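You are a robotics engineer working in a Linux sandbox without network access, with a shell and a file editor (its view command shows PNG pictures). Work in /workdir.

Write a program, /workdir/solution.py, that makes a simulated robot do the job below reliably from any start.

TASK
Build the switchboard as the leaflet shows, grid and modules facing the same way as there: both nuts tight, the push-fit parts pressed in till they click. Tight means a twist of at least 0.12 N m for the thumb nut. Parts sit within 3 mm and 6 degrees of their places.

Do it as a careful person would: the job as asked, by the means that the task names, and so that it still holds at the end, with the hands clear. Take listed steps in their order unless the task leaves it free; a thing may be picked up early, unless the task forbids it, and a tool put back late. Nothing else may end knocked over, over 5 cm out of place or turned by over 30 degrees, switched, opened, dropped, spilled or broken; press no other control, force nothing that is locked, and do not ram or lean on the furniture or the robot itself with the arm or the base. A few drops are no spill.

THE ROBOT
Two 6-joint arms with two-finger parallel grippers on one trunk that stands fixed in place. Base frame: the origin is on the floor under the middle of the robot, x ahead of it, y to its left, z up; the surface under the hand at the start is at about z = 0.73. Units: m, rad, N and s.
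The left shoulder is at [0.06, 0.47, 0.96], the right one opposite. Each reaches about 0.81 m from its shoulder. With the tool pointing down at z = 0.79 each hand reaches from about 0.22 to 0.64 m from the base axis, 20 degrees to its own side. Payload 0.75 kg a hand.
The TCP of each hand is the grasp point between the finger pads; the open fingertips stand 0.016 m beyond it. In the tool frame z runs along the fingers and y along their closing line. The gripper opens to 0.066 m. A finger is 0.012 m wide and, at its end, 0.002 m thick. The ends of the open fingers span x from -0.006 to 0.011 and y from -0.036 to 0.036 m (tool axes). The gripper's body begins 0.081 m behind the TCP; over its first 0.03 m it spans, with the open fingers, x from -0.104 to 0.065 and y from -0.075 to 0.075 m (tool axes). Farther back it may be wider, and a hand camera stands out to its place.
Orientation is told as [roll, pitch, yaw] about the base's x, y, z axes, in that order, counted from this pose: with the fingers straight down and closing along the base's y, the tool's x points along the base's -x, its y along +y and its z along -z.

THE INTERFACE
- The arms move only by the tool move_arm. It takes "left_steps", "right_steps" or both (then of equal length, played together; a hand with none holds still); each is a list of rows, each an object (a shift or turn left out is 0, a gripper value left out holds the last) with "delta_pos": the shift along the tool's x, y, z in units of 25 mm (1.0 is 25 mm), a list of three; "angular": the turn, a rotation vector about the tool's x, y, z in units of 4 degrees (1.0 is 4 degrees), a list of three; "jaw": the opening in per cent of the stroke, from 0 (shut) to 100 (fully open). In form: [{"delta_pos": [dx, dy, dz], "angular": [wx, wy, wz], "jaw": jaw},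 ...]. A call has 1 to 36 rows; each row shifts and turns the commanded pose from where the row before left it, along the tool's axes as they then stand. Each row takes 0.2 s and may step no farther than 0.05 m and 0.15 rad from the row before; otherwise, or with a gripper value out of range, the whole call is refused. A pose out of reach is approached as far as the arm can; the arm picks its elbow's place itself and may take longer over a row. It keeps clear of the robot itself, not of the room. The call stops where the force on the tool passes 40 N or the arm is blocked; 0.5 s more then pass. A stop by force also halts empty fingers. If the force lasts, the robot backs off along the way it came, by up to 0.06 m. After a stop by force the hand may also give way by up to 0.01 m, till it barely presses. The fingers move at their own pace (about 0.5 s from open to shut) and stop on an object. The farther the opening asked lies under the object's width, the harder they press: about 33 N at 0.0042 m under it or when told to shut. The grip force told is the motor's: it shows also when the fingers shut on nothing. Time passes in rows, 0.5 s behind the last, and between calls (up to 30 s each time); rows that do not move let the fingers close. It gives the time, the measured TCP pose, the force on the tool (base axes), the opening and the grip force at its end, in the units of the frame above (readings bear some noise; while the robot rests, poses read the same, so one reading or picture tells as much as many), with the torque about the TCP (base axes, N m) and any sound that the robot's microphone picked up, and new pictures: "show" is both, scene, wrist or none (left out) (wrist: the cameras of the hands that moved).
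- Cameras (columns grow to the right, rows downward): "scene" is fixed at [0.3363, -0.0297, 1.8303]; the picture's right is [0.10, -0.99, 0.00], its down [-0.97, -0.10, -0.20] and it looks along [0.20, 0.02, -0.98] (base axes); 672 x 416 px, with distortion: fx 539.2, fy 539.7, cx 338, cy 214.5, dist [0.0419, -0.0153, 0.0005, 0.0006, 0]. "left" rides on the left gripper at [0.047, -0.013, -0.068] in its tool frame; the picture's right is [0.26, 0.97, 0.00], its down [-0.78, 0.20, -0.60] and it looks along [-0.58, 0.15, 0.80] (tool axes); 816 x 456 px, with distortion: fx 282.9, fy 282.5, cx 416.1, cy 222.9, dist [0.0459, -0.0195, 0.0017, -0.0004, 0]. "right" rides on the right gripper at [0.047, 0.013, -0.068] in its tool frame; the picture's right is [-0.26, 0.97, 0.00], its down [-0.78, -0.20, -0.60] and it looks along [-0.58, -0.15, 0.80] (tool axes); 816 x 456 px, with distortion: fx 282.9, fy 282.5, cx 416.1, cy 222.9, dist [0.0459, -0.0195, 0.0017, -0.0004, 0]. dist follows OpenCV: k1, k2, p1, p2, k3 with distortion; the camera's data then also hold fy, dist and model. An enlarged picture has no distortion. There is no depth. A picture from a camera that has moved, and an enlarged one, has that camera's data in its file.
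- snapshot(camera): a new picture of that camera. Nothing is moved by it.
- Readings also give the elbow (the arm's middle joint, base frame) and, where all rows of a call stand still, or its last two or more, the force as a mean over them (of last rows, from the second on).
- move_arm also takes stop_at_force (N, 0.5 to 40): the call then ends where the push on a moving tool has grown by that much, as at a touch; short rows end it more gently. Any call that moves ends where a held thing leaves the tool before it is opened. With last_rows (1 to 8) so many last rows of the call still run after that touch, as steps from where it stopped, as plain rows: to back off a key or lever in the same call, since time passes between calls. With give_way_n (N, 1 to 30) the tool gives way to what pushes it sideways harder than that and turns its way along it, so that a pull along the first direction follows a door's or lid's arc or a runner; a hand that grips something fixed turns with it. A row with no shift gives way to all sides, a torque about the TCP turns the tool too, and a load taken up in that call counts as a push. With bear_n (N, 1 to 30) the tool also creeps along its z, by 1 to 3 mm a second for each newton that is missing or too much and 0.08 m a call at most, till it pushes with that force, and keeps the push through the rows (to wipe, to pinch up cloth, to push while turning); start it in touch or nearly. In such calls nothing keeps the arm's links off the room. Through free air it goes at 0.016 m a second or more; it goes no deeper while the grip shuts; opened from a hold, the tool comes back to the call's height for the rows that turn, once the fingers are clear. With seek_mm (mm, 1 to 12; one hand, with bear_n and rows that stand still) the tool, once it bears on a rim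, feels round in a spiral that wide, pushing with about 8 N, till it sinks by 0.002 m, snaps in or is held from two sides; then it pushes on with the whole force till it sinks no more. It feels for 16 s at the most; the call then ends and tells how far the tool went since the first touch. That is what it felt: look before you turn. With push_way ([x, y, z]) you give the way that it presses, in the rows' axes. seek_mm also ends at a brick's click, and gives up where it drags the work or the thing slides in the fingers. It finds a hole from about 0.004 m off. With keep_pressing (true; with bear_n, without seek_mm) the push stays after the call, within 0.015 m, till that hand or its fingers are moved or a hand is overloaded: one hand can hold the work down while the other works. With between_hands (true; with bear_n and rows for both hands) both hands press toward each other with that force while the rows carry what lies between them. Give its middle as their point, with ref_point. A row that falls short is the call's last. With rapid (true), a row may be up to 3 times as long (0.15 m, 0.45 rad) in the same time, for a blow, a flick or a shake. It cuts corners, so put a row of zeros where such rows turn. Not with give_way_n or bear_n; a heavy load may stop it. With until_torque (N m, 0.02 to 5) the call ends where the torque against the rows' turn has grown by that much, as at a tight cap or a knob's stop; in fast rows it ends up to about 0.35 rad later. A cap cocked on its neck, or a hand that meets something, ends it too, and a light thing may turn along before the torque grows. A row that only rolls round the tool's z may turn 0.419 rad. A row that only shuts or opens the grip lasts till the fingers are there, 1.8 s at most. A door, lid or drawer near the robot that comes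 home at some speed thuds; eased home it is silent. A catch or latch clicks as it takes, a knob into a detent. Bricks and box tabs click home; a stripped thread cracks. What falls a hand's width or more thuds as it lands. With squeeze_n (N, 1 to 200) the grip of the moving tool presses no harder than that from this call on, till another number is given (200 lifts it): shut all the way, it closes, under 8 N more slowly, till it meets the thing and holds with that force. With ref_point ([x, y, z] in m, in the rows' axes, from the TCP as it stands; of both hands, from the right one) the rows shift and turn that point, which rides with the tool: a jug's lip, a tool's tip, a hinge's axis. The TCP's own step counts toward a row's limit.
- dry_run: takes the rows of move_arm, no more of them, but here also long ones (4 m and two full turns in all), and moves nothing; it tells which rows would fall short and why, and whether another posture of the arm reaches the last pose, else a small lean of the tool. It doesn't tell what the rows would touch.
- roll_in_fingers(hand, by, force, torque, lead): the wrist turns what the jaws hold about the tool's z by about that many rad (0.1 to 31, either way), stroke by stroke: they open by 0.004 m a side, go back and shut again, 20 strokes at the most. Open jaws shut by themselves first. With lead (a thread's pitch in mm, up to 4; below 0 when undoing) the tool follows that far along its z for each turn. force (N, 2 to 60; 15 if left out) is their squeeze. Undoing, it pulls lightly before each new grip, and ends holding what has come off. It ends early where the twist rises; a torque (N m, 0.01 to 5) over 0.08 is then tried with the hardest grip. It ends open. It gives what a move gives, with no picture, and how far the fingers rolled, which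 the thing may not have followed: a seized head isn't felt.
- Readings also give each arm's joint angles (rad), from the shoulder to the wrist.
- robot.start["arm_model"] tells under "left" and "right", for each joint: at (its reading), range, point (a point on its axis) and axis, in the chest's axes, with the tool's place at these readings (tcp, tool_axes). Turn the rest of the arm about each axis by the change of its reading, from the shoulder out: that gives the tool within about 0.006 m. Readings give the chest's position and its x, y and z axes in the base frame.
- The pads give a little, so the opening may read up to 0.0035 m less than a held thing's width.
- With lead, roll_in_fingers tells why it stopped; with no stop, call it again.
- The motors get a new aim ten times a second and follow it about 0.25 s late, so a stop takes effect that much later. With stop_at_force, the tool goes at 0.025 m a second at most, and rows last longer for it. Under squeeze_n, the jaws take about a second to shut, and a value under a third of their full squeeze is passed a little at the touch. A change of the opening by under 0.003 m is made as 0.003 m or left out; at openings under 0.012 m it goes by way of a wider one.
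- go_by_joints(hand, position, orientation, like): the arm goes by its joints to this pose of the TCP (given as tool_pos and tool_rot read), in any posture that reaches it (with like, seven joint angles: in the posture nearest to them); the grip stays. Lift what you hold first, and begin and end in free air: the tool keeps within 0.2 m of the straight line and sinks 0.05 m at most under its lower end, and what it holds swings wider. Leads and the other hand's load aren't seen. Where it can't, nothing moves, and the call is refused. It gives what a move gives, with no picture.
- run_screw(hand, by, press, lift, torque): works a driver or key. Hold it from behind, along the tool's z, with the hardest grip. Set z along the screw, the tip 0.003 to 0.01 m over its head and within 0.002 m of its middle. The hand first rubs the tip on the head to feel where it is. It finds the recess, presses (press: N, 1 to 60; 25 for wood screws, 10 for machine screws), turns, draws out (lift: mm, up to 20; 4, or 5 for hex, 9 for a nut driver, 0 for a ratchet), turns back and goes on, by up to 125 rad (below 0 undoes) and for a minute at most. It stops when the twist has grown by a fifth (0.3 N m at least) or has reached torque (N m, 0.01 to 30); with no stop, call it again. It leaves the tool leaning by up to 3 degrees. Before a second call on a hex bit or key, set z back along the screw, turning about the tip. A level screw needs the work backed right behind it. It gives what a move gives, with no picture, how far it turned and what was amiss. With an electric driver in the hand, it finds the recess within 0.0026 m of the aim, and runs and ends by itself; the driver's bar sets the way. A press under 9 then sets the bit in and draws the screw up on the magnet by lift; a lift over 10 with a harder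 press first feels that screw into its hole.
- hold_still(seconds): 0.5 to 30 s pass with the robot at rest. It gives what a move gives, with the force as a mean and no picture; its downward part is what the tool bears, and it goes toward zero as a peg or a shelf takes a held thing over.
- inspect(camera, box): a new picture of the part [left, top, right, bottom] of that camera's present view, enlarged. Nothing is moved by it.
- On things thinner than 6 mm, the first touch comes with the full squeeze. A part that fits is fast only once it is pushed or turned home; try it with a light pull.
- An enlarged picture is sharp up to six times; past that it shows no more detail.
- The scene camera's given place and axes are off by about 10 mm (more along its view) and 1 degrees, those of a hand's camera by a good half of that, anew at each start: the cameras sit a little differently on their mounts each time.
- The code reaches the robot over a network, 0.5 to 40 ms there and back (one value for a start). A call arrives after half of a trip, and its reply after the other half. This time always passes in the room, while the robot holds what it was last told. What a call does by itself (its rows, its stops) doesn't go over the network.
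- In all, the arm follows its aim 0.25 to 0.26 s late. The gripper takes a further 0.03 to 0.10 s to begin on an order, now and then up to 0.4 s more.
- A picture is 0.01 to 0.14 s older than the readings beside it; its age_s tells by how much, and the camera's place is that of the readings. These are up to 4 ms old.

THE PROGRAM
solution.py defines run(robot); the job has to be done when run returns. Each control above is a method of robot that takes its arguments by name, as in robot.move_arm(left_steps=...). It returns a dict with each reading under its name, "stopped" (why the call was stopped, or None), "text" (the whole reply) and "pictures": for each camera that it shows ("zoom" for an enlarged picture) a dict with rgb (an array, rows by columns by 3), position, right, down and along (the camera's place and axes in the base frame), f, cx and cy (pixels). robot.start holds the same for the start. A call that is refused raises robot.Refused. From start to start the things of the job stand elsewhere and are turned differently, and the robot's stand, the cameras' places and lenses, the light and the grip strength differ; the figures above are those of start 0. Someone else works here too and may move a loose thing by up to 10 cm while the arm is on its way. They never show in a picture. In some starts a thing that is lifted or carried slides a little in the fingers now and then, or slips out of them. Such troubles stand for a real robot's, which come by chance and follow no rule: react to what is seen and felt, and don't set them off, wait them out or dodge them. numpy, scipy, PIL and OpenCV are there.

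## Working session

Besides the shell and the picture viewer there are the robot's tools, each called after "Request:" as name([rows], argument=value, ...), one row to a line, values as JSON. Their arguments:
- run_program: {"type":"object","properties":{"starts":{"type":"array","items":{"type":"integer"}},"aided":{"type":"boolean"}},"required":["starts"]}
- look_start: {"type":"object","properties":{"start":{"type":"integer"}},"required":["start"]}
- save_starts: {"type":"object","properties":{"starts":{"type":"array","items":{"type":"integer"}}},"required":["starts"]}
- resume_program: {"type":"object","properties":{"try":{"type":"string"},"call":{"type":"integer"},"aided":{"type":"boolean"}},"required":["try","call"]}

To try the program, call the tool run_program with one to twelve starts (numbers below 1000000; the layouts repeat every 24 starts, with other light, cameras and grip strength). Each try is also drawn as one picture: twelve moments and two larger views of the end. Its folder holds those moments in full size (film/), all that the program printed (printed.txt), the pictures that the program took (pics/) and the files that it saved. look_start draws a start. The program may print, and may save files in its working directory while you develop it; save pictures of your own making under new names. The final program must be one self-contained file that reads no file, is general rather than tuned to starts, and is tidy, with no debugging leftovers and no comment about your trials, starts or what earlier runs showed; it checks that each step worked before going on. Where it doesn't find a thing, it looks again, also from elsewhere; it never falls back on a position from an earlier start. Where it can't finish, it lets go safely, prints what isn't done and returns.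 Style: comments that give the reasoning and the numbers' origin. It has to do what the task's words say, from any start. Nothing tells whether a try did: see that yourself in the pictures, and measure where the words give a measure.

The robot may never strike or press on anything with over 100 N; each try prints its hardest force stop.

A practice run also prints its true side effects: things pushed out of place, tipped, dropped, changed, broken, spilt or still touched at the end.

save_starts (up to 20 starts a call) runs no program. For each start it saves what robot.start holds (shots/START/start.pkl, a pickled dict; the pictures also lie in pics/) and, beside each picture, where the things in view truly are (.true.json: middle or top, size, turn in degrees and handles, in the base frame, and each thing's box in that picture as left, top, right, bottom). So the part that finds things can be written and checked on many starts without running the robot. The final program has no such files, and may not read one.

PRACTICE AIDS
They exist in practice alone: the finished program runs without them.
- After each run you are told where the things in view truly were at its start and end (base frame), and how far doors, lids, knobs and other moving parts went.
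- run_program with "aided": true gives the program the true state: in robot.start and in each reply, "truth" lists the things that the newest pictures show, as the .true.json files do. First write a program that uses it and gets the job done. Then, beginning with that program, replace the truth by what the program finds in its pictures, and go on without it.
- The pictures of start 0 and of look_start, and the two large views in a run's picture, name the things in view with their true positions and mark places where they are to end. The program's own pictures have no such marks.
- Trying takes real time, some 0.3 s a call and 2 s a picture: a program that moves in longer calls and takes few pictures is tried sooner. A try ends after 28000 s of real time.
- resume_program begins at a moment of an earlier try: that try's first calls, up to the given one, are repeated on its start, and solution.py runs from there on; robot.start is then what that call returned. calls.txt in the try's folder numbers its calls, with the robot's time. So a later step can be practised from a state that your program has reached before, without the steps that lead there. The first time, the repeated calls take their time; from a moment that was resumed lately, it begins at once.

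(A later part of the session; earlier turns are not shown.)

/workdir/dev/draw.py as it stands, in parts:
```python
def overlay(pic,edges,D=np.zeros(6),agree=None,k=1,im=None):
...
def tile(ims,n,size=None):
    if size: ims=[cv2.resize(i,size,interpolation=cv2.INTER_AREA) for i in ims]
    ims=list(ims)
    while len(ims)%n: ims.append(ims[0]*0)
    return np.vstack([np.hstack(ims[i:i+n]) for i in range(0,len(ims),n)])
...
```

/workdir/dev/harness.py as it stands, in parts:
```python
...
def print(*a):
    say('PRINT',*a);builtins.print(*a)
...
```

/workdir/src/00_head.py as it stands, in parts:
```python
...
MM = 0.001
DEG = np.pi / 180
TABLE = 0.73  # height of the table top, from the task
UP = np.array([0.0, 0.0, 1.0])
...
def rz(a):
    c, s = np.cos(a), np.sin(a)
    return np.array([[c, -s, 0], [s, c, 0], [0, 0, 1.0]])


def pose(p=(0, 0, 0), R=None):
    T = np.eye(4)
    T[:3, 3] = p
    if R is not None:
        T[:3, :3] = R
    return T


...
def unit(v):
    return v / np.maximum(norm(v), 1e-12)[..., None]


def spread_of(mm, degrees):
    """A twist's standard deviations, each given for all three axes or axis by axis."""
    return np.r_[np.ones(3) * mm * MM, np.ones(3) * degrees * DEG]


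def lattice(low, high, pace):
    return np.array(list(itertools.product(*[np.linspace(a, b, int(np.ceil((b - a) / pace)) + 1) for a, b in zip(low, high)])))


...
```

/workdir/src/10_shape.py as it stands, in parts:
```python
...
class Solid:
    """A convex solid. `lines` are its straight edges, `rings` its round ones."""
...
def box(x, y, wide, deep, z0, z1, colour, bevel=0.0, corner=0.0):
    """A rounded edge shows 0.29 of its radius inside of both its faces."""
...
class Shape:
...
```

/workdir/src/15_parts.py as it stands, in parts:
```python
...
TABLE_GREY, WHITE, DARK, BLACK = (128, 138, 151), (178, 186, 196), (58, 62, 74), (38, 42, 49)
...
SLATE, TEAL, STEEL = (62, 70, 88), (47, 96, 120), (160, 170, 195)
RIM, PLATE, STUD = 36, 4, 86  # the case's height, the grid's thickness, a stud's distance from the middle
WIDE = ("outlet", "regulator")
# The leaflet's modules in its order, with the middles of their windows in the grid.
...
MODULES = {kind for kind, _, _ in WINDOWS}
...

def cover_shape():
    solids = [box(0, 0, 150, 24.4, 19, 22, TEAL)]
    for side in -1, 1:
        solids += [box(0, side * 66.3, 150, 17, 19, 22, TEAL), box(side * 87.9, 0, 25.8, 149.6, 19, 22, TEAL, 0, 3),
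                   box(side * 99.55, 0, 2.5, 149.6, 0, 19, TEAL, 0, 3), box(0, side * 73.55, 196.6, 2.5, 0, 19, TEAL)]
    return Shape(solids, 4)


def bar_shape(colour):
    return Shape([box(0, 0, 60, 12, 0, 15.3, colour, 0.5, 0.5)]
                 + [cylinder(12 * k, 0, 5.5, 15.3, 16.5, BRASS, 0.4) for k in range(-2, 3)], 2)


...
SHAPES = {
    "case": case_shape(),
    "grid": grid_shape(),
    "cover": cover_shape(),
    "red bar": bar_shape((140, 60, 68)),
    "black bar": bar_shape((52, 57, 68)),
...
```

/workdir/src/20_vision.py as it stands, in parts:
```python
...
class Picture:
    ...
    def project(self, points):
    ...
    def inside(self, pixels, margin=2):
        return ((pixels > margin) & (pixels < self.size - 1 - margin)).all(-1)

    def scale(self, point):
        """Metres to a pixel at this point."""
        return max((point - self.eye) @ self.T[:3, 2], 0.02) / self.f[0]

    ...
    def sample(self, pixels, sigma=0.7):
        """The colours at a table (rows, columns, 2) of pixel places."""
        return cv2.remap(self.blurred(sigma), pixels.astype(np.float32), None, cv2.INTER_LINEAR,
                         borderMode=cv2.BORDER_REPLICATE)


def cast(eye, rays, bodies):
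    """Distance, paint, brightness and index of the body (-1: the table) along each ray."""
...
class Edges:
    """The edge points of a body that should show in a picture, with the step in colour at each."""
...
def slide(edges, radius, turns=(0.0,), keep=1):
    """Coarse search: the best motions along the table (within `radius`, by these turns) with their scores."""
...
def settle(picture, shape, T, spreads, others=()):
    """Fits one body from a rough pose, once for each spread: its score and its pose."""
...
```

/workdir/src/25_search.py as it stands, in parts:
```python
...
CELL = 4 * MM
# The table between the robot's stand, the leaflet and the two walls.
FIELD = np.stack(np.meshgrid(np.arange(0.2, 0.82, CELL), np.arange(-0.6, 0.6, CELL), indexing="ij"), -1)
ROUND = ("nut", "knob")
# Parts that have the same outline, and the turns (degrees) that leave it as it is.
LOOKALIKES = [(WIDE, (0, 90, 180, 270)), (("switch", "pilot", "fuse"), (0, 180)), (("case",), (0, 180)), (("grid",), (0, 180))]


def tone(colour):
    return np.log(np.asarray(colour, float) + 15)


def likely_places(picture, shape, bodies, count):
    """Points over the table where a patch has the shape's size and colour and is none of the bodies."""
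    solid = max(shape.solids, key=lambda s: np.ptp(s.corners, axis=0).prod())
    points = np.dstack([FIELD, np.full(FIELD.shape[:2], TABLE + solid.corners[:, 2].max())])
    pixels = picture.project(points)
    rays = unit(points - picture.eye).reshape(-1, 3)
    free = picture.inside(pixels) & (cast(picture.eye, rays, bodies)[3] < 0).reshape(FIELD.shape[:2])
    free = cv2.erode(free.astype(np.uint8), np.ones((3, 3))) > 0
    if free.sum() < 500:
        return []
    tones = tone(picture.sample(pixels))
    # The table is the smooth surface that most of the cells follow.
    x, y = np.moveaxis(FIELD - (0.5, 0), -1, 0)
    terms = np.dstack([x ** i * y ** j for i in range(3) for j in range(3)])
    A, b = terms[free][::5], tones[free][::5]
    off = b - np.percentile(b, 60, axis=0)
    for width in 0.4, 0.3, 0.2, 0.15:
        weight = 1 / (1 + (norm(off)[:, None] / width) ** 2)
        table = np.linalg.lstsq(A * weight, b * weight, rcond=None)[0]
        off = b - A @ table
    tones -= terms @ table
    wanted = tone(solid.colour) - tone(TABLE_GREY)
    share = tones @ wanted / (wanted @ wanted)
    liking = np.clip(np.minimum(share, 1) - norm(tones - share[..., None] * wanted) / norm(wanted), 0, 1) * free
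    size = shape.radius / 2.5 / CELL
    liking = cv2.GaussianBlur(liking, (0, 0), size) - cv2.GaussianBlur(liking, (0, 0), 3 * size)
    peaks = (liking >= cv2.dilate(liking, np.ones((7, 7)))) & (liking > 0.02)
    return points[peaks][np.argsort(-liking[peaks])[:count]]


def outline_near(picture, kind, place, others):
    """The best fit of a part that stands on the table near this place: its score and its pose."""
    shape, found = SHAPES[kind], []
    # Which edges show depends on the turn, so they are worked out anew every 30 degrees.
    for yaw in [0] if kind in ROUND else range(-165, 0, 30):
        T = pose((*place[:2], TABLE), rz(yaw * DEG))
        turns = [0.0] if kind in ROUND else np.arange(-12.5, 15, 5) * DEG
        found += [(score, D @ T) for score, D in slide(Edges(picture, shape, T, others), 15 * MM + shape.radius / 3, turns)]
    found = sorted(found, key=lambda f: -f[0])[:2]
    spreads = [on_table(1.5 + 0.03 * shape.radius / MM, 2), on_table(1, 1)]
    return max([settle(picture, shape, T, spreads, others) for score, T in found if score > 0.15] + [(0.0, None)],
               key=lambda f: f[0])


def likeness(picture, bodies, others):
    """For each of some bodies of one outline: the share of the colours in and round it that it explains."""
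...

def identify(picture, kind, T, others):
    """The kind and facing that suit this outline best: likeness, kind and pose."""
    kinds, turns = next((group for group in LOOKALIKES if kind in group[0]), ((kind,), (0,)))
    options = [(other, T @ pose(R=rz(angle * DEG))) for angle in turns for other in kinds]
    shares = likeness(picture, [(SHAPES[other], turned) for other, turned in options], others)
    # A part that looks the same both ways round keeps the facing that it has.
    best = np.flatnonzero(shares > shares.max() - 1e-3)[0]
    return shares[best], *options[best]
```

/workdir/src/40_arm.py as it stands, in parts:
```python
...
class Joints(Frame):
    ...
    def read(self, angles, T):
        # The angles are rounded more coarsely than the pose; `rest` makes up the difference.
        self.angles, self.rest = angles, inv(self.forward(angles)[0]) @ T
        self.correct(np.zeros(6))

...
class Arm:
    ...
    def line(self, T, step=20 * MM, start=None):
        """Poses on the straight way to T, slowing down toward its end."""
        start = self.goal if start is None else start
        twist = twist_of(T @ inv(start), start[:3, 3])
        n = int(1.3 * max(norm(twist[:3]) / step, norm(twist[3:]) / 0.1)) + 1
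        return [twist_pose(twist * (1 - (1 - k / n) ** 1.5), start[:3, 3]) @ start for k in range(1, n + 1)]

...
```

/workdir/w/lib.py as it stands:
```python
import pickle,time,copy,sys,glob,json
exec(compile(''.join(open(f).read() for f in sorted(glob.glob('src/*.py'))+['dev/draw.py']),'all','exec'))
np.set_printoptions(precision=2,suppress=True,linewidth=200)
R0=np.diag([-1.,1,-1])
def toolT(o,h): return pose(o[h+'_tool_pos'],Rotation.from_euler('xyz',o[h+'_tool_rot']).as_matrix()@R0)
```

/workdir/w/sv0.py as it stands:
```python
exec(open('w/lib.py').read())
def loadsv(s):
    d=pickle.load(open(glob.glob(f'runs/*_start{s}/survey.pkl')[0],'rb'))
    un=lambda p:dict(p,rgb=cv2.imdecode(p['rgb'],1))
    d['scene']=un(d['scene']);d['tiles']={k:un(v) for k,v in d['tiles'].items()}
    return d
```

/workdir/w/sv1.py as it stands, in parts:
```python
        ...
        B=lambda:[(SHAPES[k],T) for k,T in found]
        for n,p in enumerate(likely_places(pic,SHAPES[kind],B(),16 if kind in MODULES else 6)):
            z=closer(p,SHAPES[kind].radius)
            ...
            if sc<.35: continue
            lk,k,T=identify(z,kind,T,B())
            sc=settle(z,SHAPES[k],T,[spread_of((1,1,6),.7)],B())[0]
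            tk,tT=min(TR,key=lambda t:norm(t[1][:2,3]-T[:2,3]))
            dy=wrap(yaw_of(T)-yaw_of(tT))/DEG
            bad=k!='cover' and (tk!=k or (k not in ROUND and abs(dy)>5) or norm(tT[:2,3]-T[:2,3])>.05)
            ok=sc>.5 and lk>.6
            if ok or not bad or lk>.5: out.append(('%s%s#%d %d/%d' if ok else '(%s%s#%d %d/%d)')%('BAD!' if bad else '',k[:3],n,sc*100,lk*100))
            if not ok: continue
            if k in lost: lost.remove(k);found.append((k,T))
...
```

View /workdir/w/a.png

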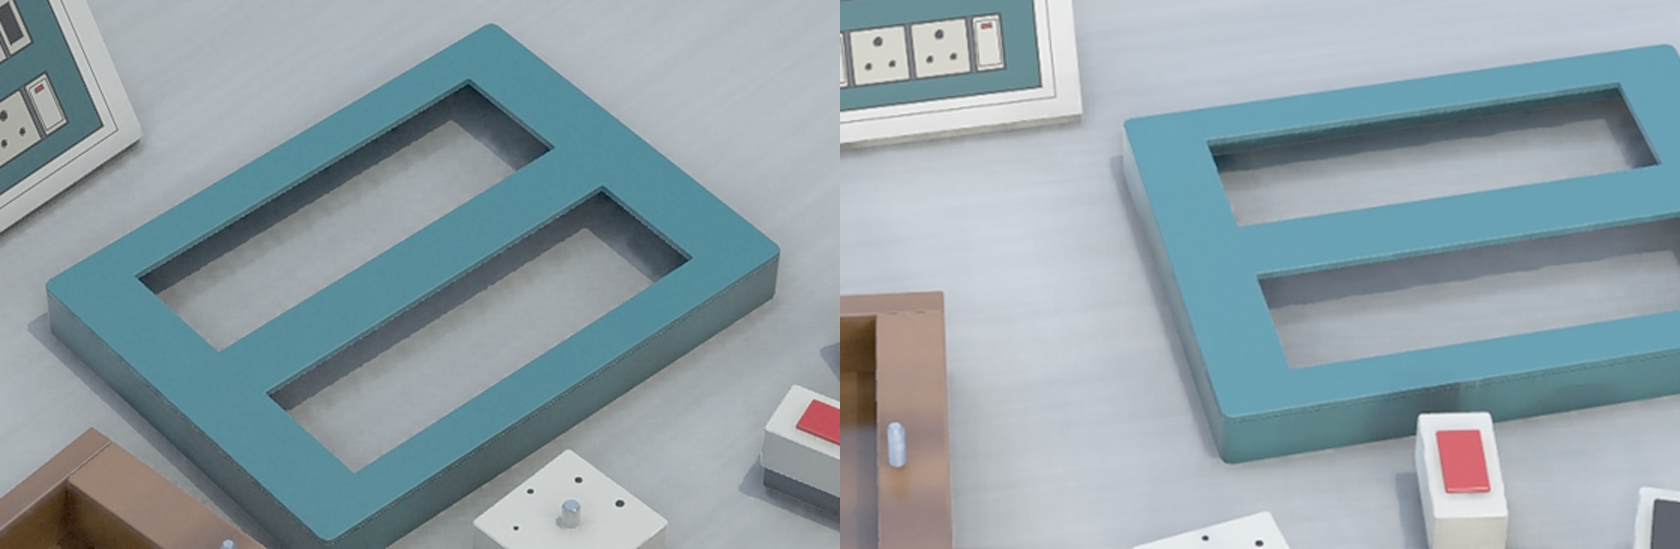

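```bash
cd /workdir && python - <<'EOF'
s=open('src/15_parts.py').read()
a=s.index('def cover_shape');b=s.index('def bar_shape')
s=s[:a]+'''def cover_shape():
    strips, skirt = [box(0, 0, 150, 24.4, 20, 22, TEAL)], []
    for side in -1, 1:
        strips += [box(0, side * 66.3, 150, 17, 20, 22, TEAL), box(side * 87.9, 0, 25.8, 149.6, 20, 22, TEAL, 0, 3)]
        skirt += [box(side * 99.55, 0, 2.5, 149.6, 0, 20, TEAL, 0, 3), box(0, side * 73.55, 196.6, 2.5, 0, 20, TEAL)]
    # The shadows under the strips are darker than the cover, so they count as part of it.
    shadows = [Solid(strip.corners / MM * (1, 1, 0.01), BLACK) for strip in strips]
    return Shape(strips + skirt + shadows, 4)


'''+s[b:]
open('src/15_parts.py','w').write(s)
s=open('src/25_search.py').read()
s=s.replace('np.arange(0.2, 0.82, CELL)','np.arange(0.23, 0.82, CELL)')
s=s.replace('''(("switch", "pilot", "fuse"), (0, 180)), (("case",), (0, 180)), (("grid",), (0, 180))]''','''(("switch", "pilot", "fuse"), (0, 180)), (BARS, (0,)),
              (("case",), (0, 180)), (("grid",), (0, 180))]''').replace('ROUND = ("nut", "knob")\n','')
s=s.replace('''    solid = max(shape.solids, key=lambda s: np.ptp(s.corners, axis=0).prod())
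    points = np.dstack([FIELD, np.full(FIELD.shape[:2], TABLE + solid.corners[:, 2].max())])
''','''    top = lattice(0.6 * shape.low * (1, 1, 0), 0.6 * shape.high * (1, 1, 0), shape.radius / 20)
    depth, paint, _ = shape.cast(UP, unit(top - UP))
    hit = np.isfinite(depth)
    wanted = np.median(tone(paint[hit]), axis=0) - tone(TABLE_GREY)
    points = np.dstack([FIELD, np.full(FIELD.shape[:2], TABLE + 1 - np.median(depth[hit]))])
''').replace('''    wanted = tone(solid.colour) - tone(TABLE_GREY)
''','')
a=s.index('def identify')
s=s[:a]+'''def identify(picture, kind, T, others):
    """The kind and facing that suit this outline best: edge score, likeness, kind and pose."""
    kinds, turns = next((group for group in LOOKALIKES if kind in group[0]), ((kind,), (0,)))
    # Pilot and fuse look the same both ways round, and keep the facing that they have.
    options = [(other, T @ pose(R=rz(angle * DEG))) for other in kinds for angle in turns
               if not (angle and other in ("pilot", "fuse"))]
    bodies = [(SHAPES[other], turned) for other, turned in options]
    scores = np.array([settle(picture, *body, [spread_of(4, 1)], others)[0] for body in bodies])
    shares = likeness(picture, bodies, others)
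    best = (scores + shares).argmax()
    return scores[best], shares[best], *options[best]


'''
open('src/25_search.py','w').write(s)
s=open('src/15_parts.py').read()
s=s.replace('WIDE = ("outlet", "regulator")','WIDE, BARS, ROUND = ("outlet", "regulator"), ("red bar", "black bar"), ("nut", "knob")')
open('src/15_parts.py','w').write(s)
s=open('w/sv1.py').read()
s=s.replace('lk,k,T=identify','sc,lk,k,T=identify').replace("            sc=settle(z,SHAPES[k],T,[spread_of((1,1,6),.7)],B())[0]\n","").replace('16 if kind in MODULES else 6)):','14)):\n            if kind not in lost: break').replace('ok=sc>.5 and lk>.6','ok=sc>.6 and lk>.3').replace('or lk>.5:','or sc>.5:')
open('w/sv1.py','w').write(s)
EOF
export OMP_NUM_THREADS=1; (python w/sv1.py 24 25 26 27 & python w/sv1.py 28 29 30 31; wait)
```

```text
24 6s LOST ['knob'] cas#0 66/67 | gri#0 88/80 | cov#0 89/71 | reg#0 92/78 | out#1 97/72 | out#2 97/80 | swi#0 92/64 | swi#1 93/59 | swi#2 95/63 | swi#3 96/60 | pil#1 92/85 | (BAD!fus#0 53/21) | (BAD!fus#1 52/21) | fus#2 93/85 | red#0 90/76 | bla#2 82/52 | (kno#0 71/8) | (BAD!kno#11 53/23) | nut#0 87/53 | nut#1 85/52
25 4s LOST [] cas#0 81/72 | gri#0 85/87 | cov#0 86/73 | reg#0 95/80 | out#1 97/89 | out#2 96/89 | swi#0 94/87 | swi#1 94/85 | swi#2 96/85 | swi#3 95/84 | pil#1 90/93 | fus#1 89/94 | red#0 95/91 | bla#0 90/91 | kno#0 80/66 | nut#0 84/75 | nut#1 88/85
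26 5s LOST [] cas#0 73/60 | gri#0 86/85 | cov#0 85/72 | out#0 98/69 | out#1 96/70 | reg#0 90/80 | swi#0 93/65 | swi#1 95/61 | swi#2 88/63 | swi#3 98/61 | pil#0 93/87 | fus#2 94/89 | red#0 93/81 | bla#4 92/78 | kno#0 82/73 | nut#0 82/43 | nut#2 82/47
27 4s LOST [] cas#0 74/66 | gri#0 85/87 | cov#0 94/75 | reg#0 94/78 | out#1 92/92 | out#2 88/92 | swi#0 84/91 | swi#1 90/91 | swi#2 92/90 | swi#3 87/88 | pil#1 95/93 | fus#3 95/95 | red#0 88/90 | bla#0 92/88 | kno#0 73/88 | nut#0 87/85 | nut#1 89/90
28 6s LOST [] cas#0 74/75 | gri#1 86/94 | cov#0 84/85 | reg#0 94/85 | out#1 93/86 | out#2 94/79 | swi#0 91/85 | swi#1 96/79 | swi#2 86/82 | swi#3 92/87 | pil#2 90/84 | fus#7 89/90 | red#0 89/93 | bla#1 89/96 | kno#0 84/87 | nut#0 85/88 | nut#1 84/88
29 4s LOST [] cas#0 88/72 | gri#0 86/92 | cov#0 93/84 | out#0 95/94 | reg#1 96/87 | out#2 93/94 | swi#0 94/92 | swi#1 93/91 | swi#2 96/91 | swi#3 95/92 | pil#1 93/89 | fus#1 92/94 | red#0 90/90 | bla#0 92/93 | kno#0 77/82 | nut#0 89/90 | nut#1 87/90
30 4s LOST [] cas#0 83/62 | gri#1 84/87 | cov#0 92/87 | out#0 94/76 | out#1 95/80 | reg#0 92/87 | swi#0 94/76 | swi#1 92/78 | swi#2 89/75 | swi#3 91/76 | pil#0 88/80 | fus#2 92/89 | red#0 89/88 | bla#0 92/92 | kno#0 75/80 | nut#0 87/77 | nut#1 87/80
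31 5s LOST [] cas#0 73/68 | gri#0 86/89 | cov#0 74/84 | reg#0 92/78 | out#1 96/69 | out#2 98/73 | swi#0 91/65 | swi#1 93/64 | swi#2 93/60 | swi#3 95/64 | pil#1 93/78 | (BAD!fus#1 56/31) | (BAD!swi#3 52/16) | fus#8 95/89 | red#0 93/80 | bla#3 90/66 | kno#0 77/50 | nut#0 87/66 | nut#1 83/57
```

```bash
cd /workdir && python - <<'EOF'
s=open('src/25_search.py').read()
s=s.replace('''def tone(colour):
    return np.log(np.asarray(colour, float) + 15)
''','''def tone(colour):
    """Colours on a scale where light only adds a constant; gloss and shade count less than hue."""
    level = np.log(np.asarray(colour, float) + 15)
    return level - 0.6 * level.mean(-1, keepdims=True)
''').replace("for width in 0.4, 0.3, 0.2, 0.15:","for width in 0.2, 0.15, 0.1, 0.07:")
open('src/25_search.py','w').write(s)
EOF
export OMP_NUM_THREADS=1; (python w/sv1.py 24 25 26 27 & python w/sv1.py 28 29 30 31; wait) | sed 's/ | /|/g'
```

```text
24 6s LOST [] cas#0 66/69|gri#0 88/81|cov#0 89/83|reg#0 92/77|out#1 97/80|out#2 97/72|swi#0 92/67|swi#1 93/63|swi#2 95/66|swi#3 96/63|pil#0 92/92|(BAD!fus#0 53/21)|fus#1 93/84|red#0 90/91|BAD!bla#3 70/71|kno#0 81/55|nut#0 87/70|nut#1 85/69
25 4s LOST [] cas#0 81/72|gri#0 85/87|cov#0 86/86|reg#0 95/80|out#1 97/89|out#2 96/88|swi#0 96/85|swi#1 94/87|swi#2 95/85|swi#3 94/86|pil#0 90/97|fus#1 89/94|red#0 95/96|bla#0 90/93|kno#0 80/80|nut#0 84/85|nut#1 88/88
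26 4s LOST [] cas#0 73/61|gri#0 86/85|cov#0 85/82|out#0 98/69|out#1 96/70|reg#0 90/80|swi#0 95/64|swi#1 88/66|swi#2 93/68|swi#3 98/65|pil#0 93/92|fus#1 94/89|red#0 93/92|bla#4 92/84|kno#0 82/78|nut#0 82/50|nut#1 82/56
27 4s LOST [] cas#0 74/65|gri#0 85/87|cov#0 94/86|reg#0 94/78|out#1 92/92|out#2 88/92|swi#0 84/91|swi#1 90/91|swi#2 92/90|swi#3 87/88|pil#0 95/96|fus#2 95/95|red#0 88/93|bla#0 92/90|kno#0 73/90|nut#0 87/89|nut#1 89/91
28 6s LOST [] cas#0 74/73|gri#0 86/93|cov#0 84/88|reg#0 94/85|out#1 93/86|out#2 94/78|swi#0 91/85|swi#1 86/82|swi#2 96/79|swi#3 92/87|pil#1 90/91|fus#4 89/90|red#0 89/96|bla#1 89/96|kno#0 84/89|nut#0 84/89|nut#1 85/89
29 4s LOST [] cas#0 88/70|gri#0 86/92|cov#0 93/91|reg#0 96/86|out#1 95/94|out#2 93/94|swi#0 94/92|swi#1 93/91|swi#2 96/91|swi#3 95/92|pil#0 93/94|fus#1 92/94|red#0 90/93|bla#0 92/93|kno#0 77/86|nut#0 89/91|nut#1 88/91
30 4s LOST [] cas#0 83/64|gri#0 84/87|cov#0 92/88|out#0 95/80|out#1 94/76|reg#0 92/86|swi#0 94/77|swi#1 92/78|swi#2 89/75|swi#3 91/76|pil#0 88/87|fus#2 92/88|red#0 89/92|bla#0 92/93|kno#0 75/83|nut#0 87/84|nut#1 87/85
31 5s LOST [] cas#0 73/67|gri#1 86/89|cov#0 74/91|reg#0 92/77|out#1 96/69|out#2 98/73|swi#0 91/68|swi#1 93/67|swi#2 93/63|swi#3 95/66|pil#0 93/88|(BAD!fus#1 56/31)|(BAD!swi#3 52/16)|fus#8 95/89|red#0 93/92|bla#5 90/75|kno#0 77/59|nut#0 87/79|nut#1 83/70
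```

```bash
cd /workdir && cat > w/sv2.py <<'EOF'
exec(open('w/sv0.py').read())
d=loadsv(24);pic=Picture(d['scene']);tiles=[Picture(v) for v in d['tiles'].values()]
def closer(p,r):
    m=[min((t.size/2-np.abs(t.project(p)-t.size/2)))*t.scale(p) for t in tiles]
    return tiles[np.argmax(m)] if max(m)>.6*r and r<.1 else pic
ims=[]
for p in likely_places(pic,SHAPES['black bar'],[],30):
    z=closer(p,.03)
    sc,T=outline_near(z,'black bar',p,[])
    if sc<.6: continue
    r=identify(z,'black bar',T,[]);print(p,r[:3],z is pic)
    im=overlay(z,Edges(z,SHAPES[r[2]],T),k=2);c=(z.project(T[:3,3])*2).astype(int)
    ims.append(cv2.getRectSubPix(im,(300,300),tuple(map(float,c))))
cv2.imwrite('w/a.png',tile(ims,4))
EOF
OMP_NUM_THREADS=1 python w/sv2.py
```

```text
[ 0.5  -0.06  0.75] (np.float64(0.8219295156889485), np.float64(0.7049537301822333), 'black bar') False
```

View /workdir/w/a.png

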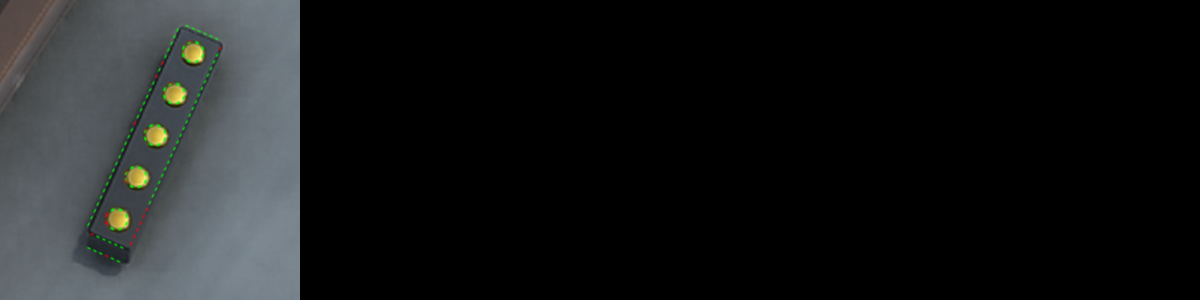

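```bash
cd /workdir && python - <<'EOF'
s=open('src/25_search.py').read()
s=s.replace('''        found += [(score, D @ T) for score, D in slide(Edges(picture, shape, T, others), 15 * MM + shape.radius / 3, turns)]
    found = sorted(found, key=lambda f: -f[0])[:2]''','''        found += [(score, D @ T) for score, D in slide(Edges(picture, shape, T, others), radius, turns, 2)]
    found = sorted(found, key=lambda f: -f[0])[:3]''').replace('''    shape, found = SHAPES[kind], []
''','''    shape, found = SHAPES[kind], []
    radius = min(10 * MM + 0.7 * shape.radius, 55 * MM)
''')
open('src/25_search.py','w').write(s)
EOF
export OMP_NUM_THREADS=1; python w/sv1.py 24 | sed 's/ | /|/g' &
python - <<'EOF'
exec(open('w/sv0.py').read())
ims=[]
for s in (28,29,31):
    pic=Picture(loadsv(s)['scene'])
    G=np.stack(np.meshgrid(np.arange(1.1,0,-.0035),np.arange(.9,-.9,-.0035),indexing='ij'),-1)
    px=pic.project(np.dstack([G,np.full(G.shape[:2],TABLE)]))
    im=np.ascontiguousarray((pic.sample(px)*pic.inside(px)[...,None]).astype(np.uint8)[:,:,::-1])
    for y in (-.7,-.6,.6,.7): cv2.line(im,(int((.9-y)/.0035),0),(int((.9-y)/.0035),400),(0,255,255))
    cv2.line(im,(0,int(.9/.0035)),(600,int(.9/.0035)),(0,255,255))
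    ims.append(im)
cv2.imwrite('w/a.png',tile(ims,3))
EOF
wait
```

```text
24 5s LOST [] cas#0 66/69|gri#0 88/81|cov#0 89/83|reg#0 91/77|out#1 97/80|out#2 97/72|swi#0 92/67|swi#1 93/63|swi#2 95/66|swi#3 96/63|pil#0 92/92|(BAD!fus#0 53/21)|fus#1 93/84|red#0 90/91|(BAD!red#1 53/24)|BAD!bla#3 77/65|kno#0 81/55|nut#0 87/70|nut#1 85/69
```

View /workdir/w/a.png

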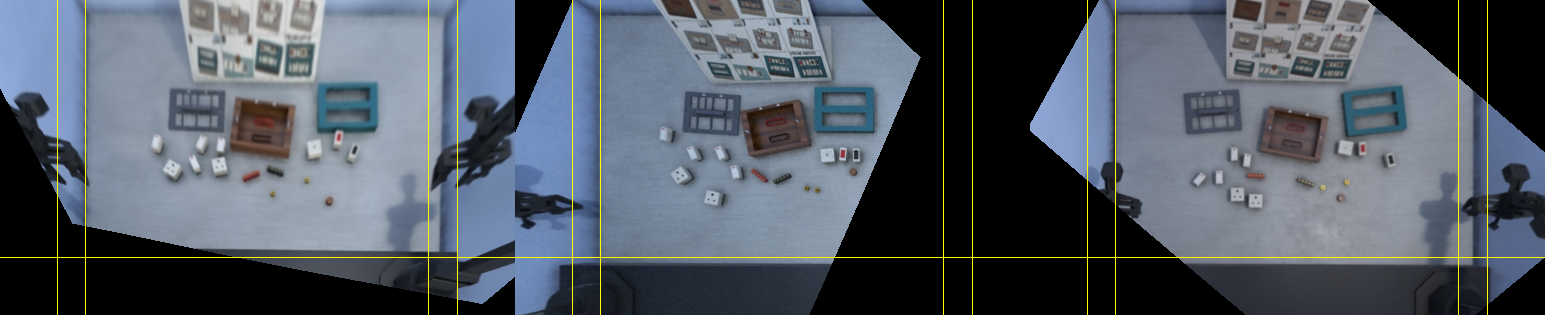

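```bash
cd /workdir && sed -i 's/^            if not ok: continue/            if not ok: continue\n            if bad: print(p,T[:3,3],tT[:3,3],tk,dy,z is pic);cv2.imwrite("w\/a.png",overlay(z,Edges(z,SHAPES[k],T,B())))/' w/sv1.py && OMP_NUM_THREADS=1 python w/sv1.py 24 | head -1
```

```text
[ 0.65 -0.3   0.75] [ 0.66 -0.33  0.73] [ 0.57 -0.31  0.73] fuse 101.63081038179031 False
```

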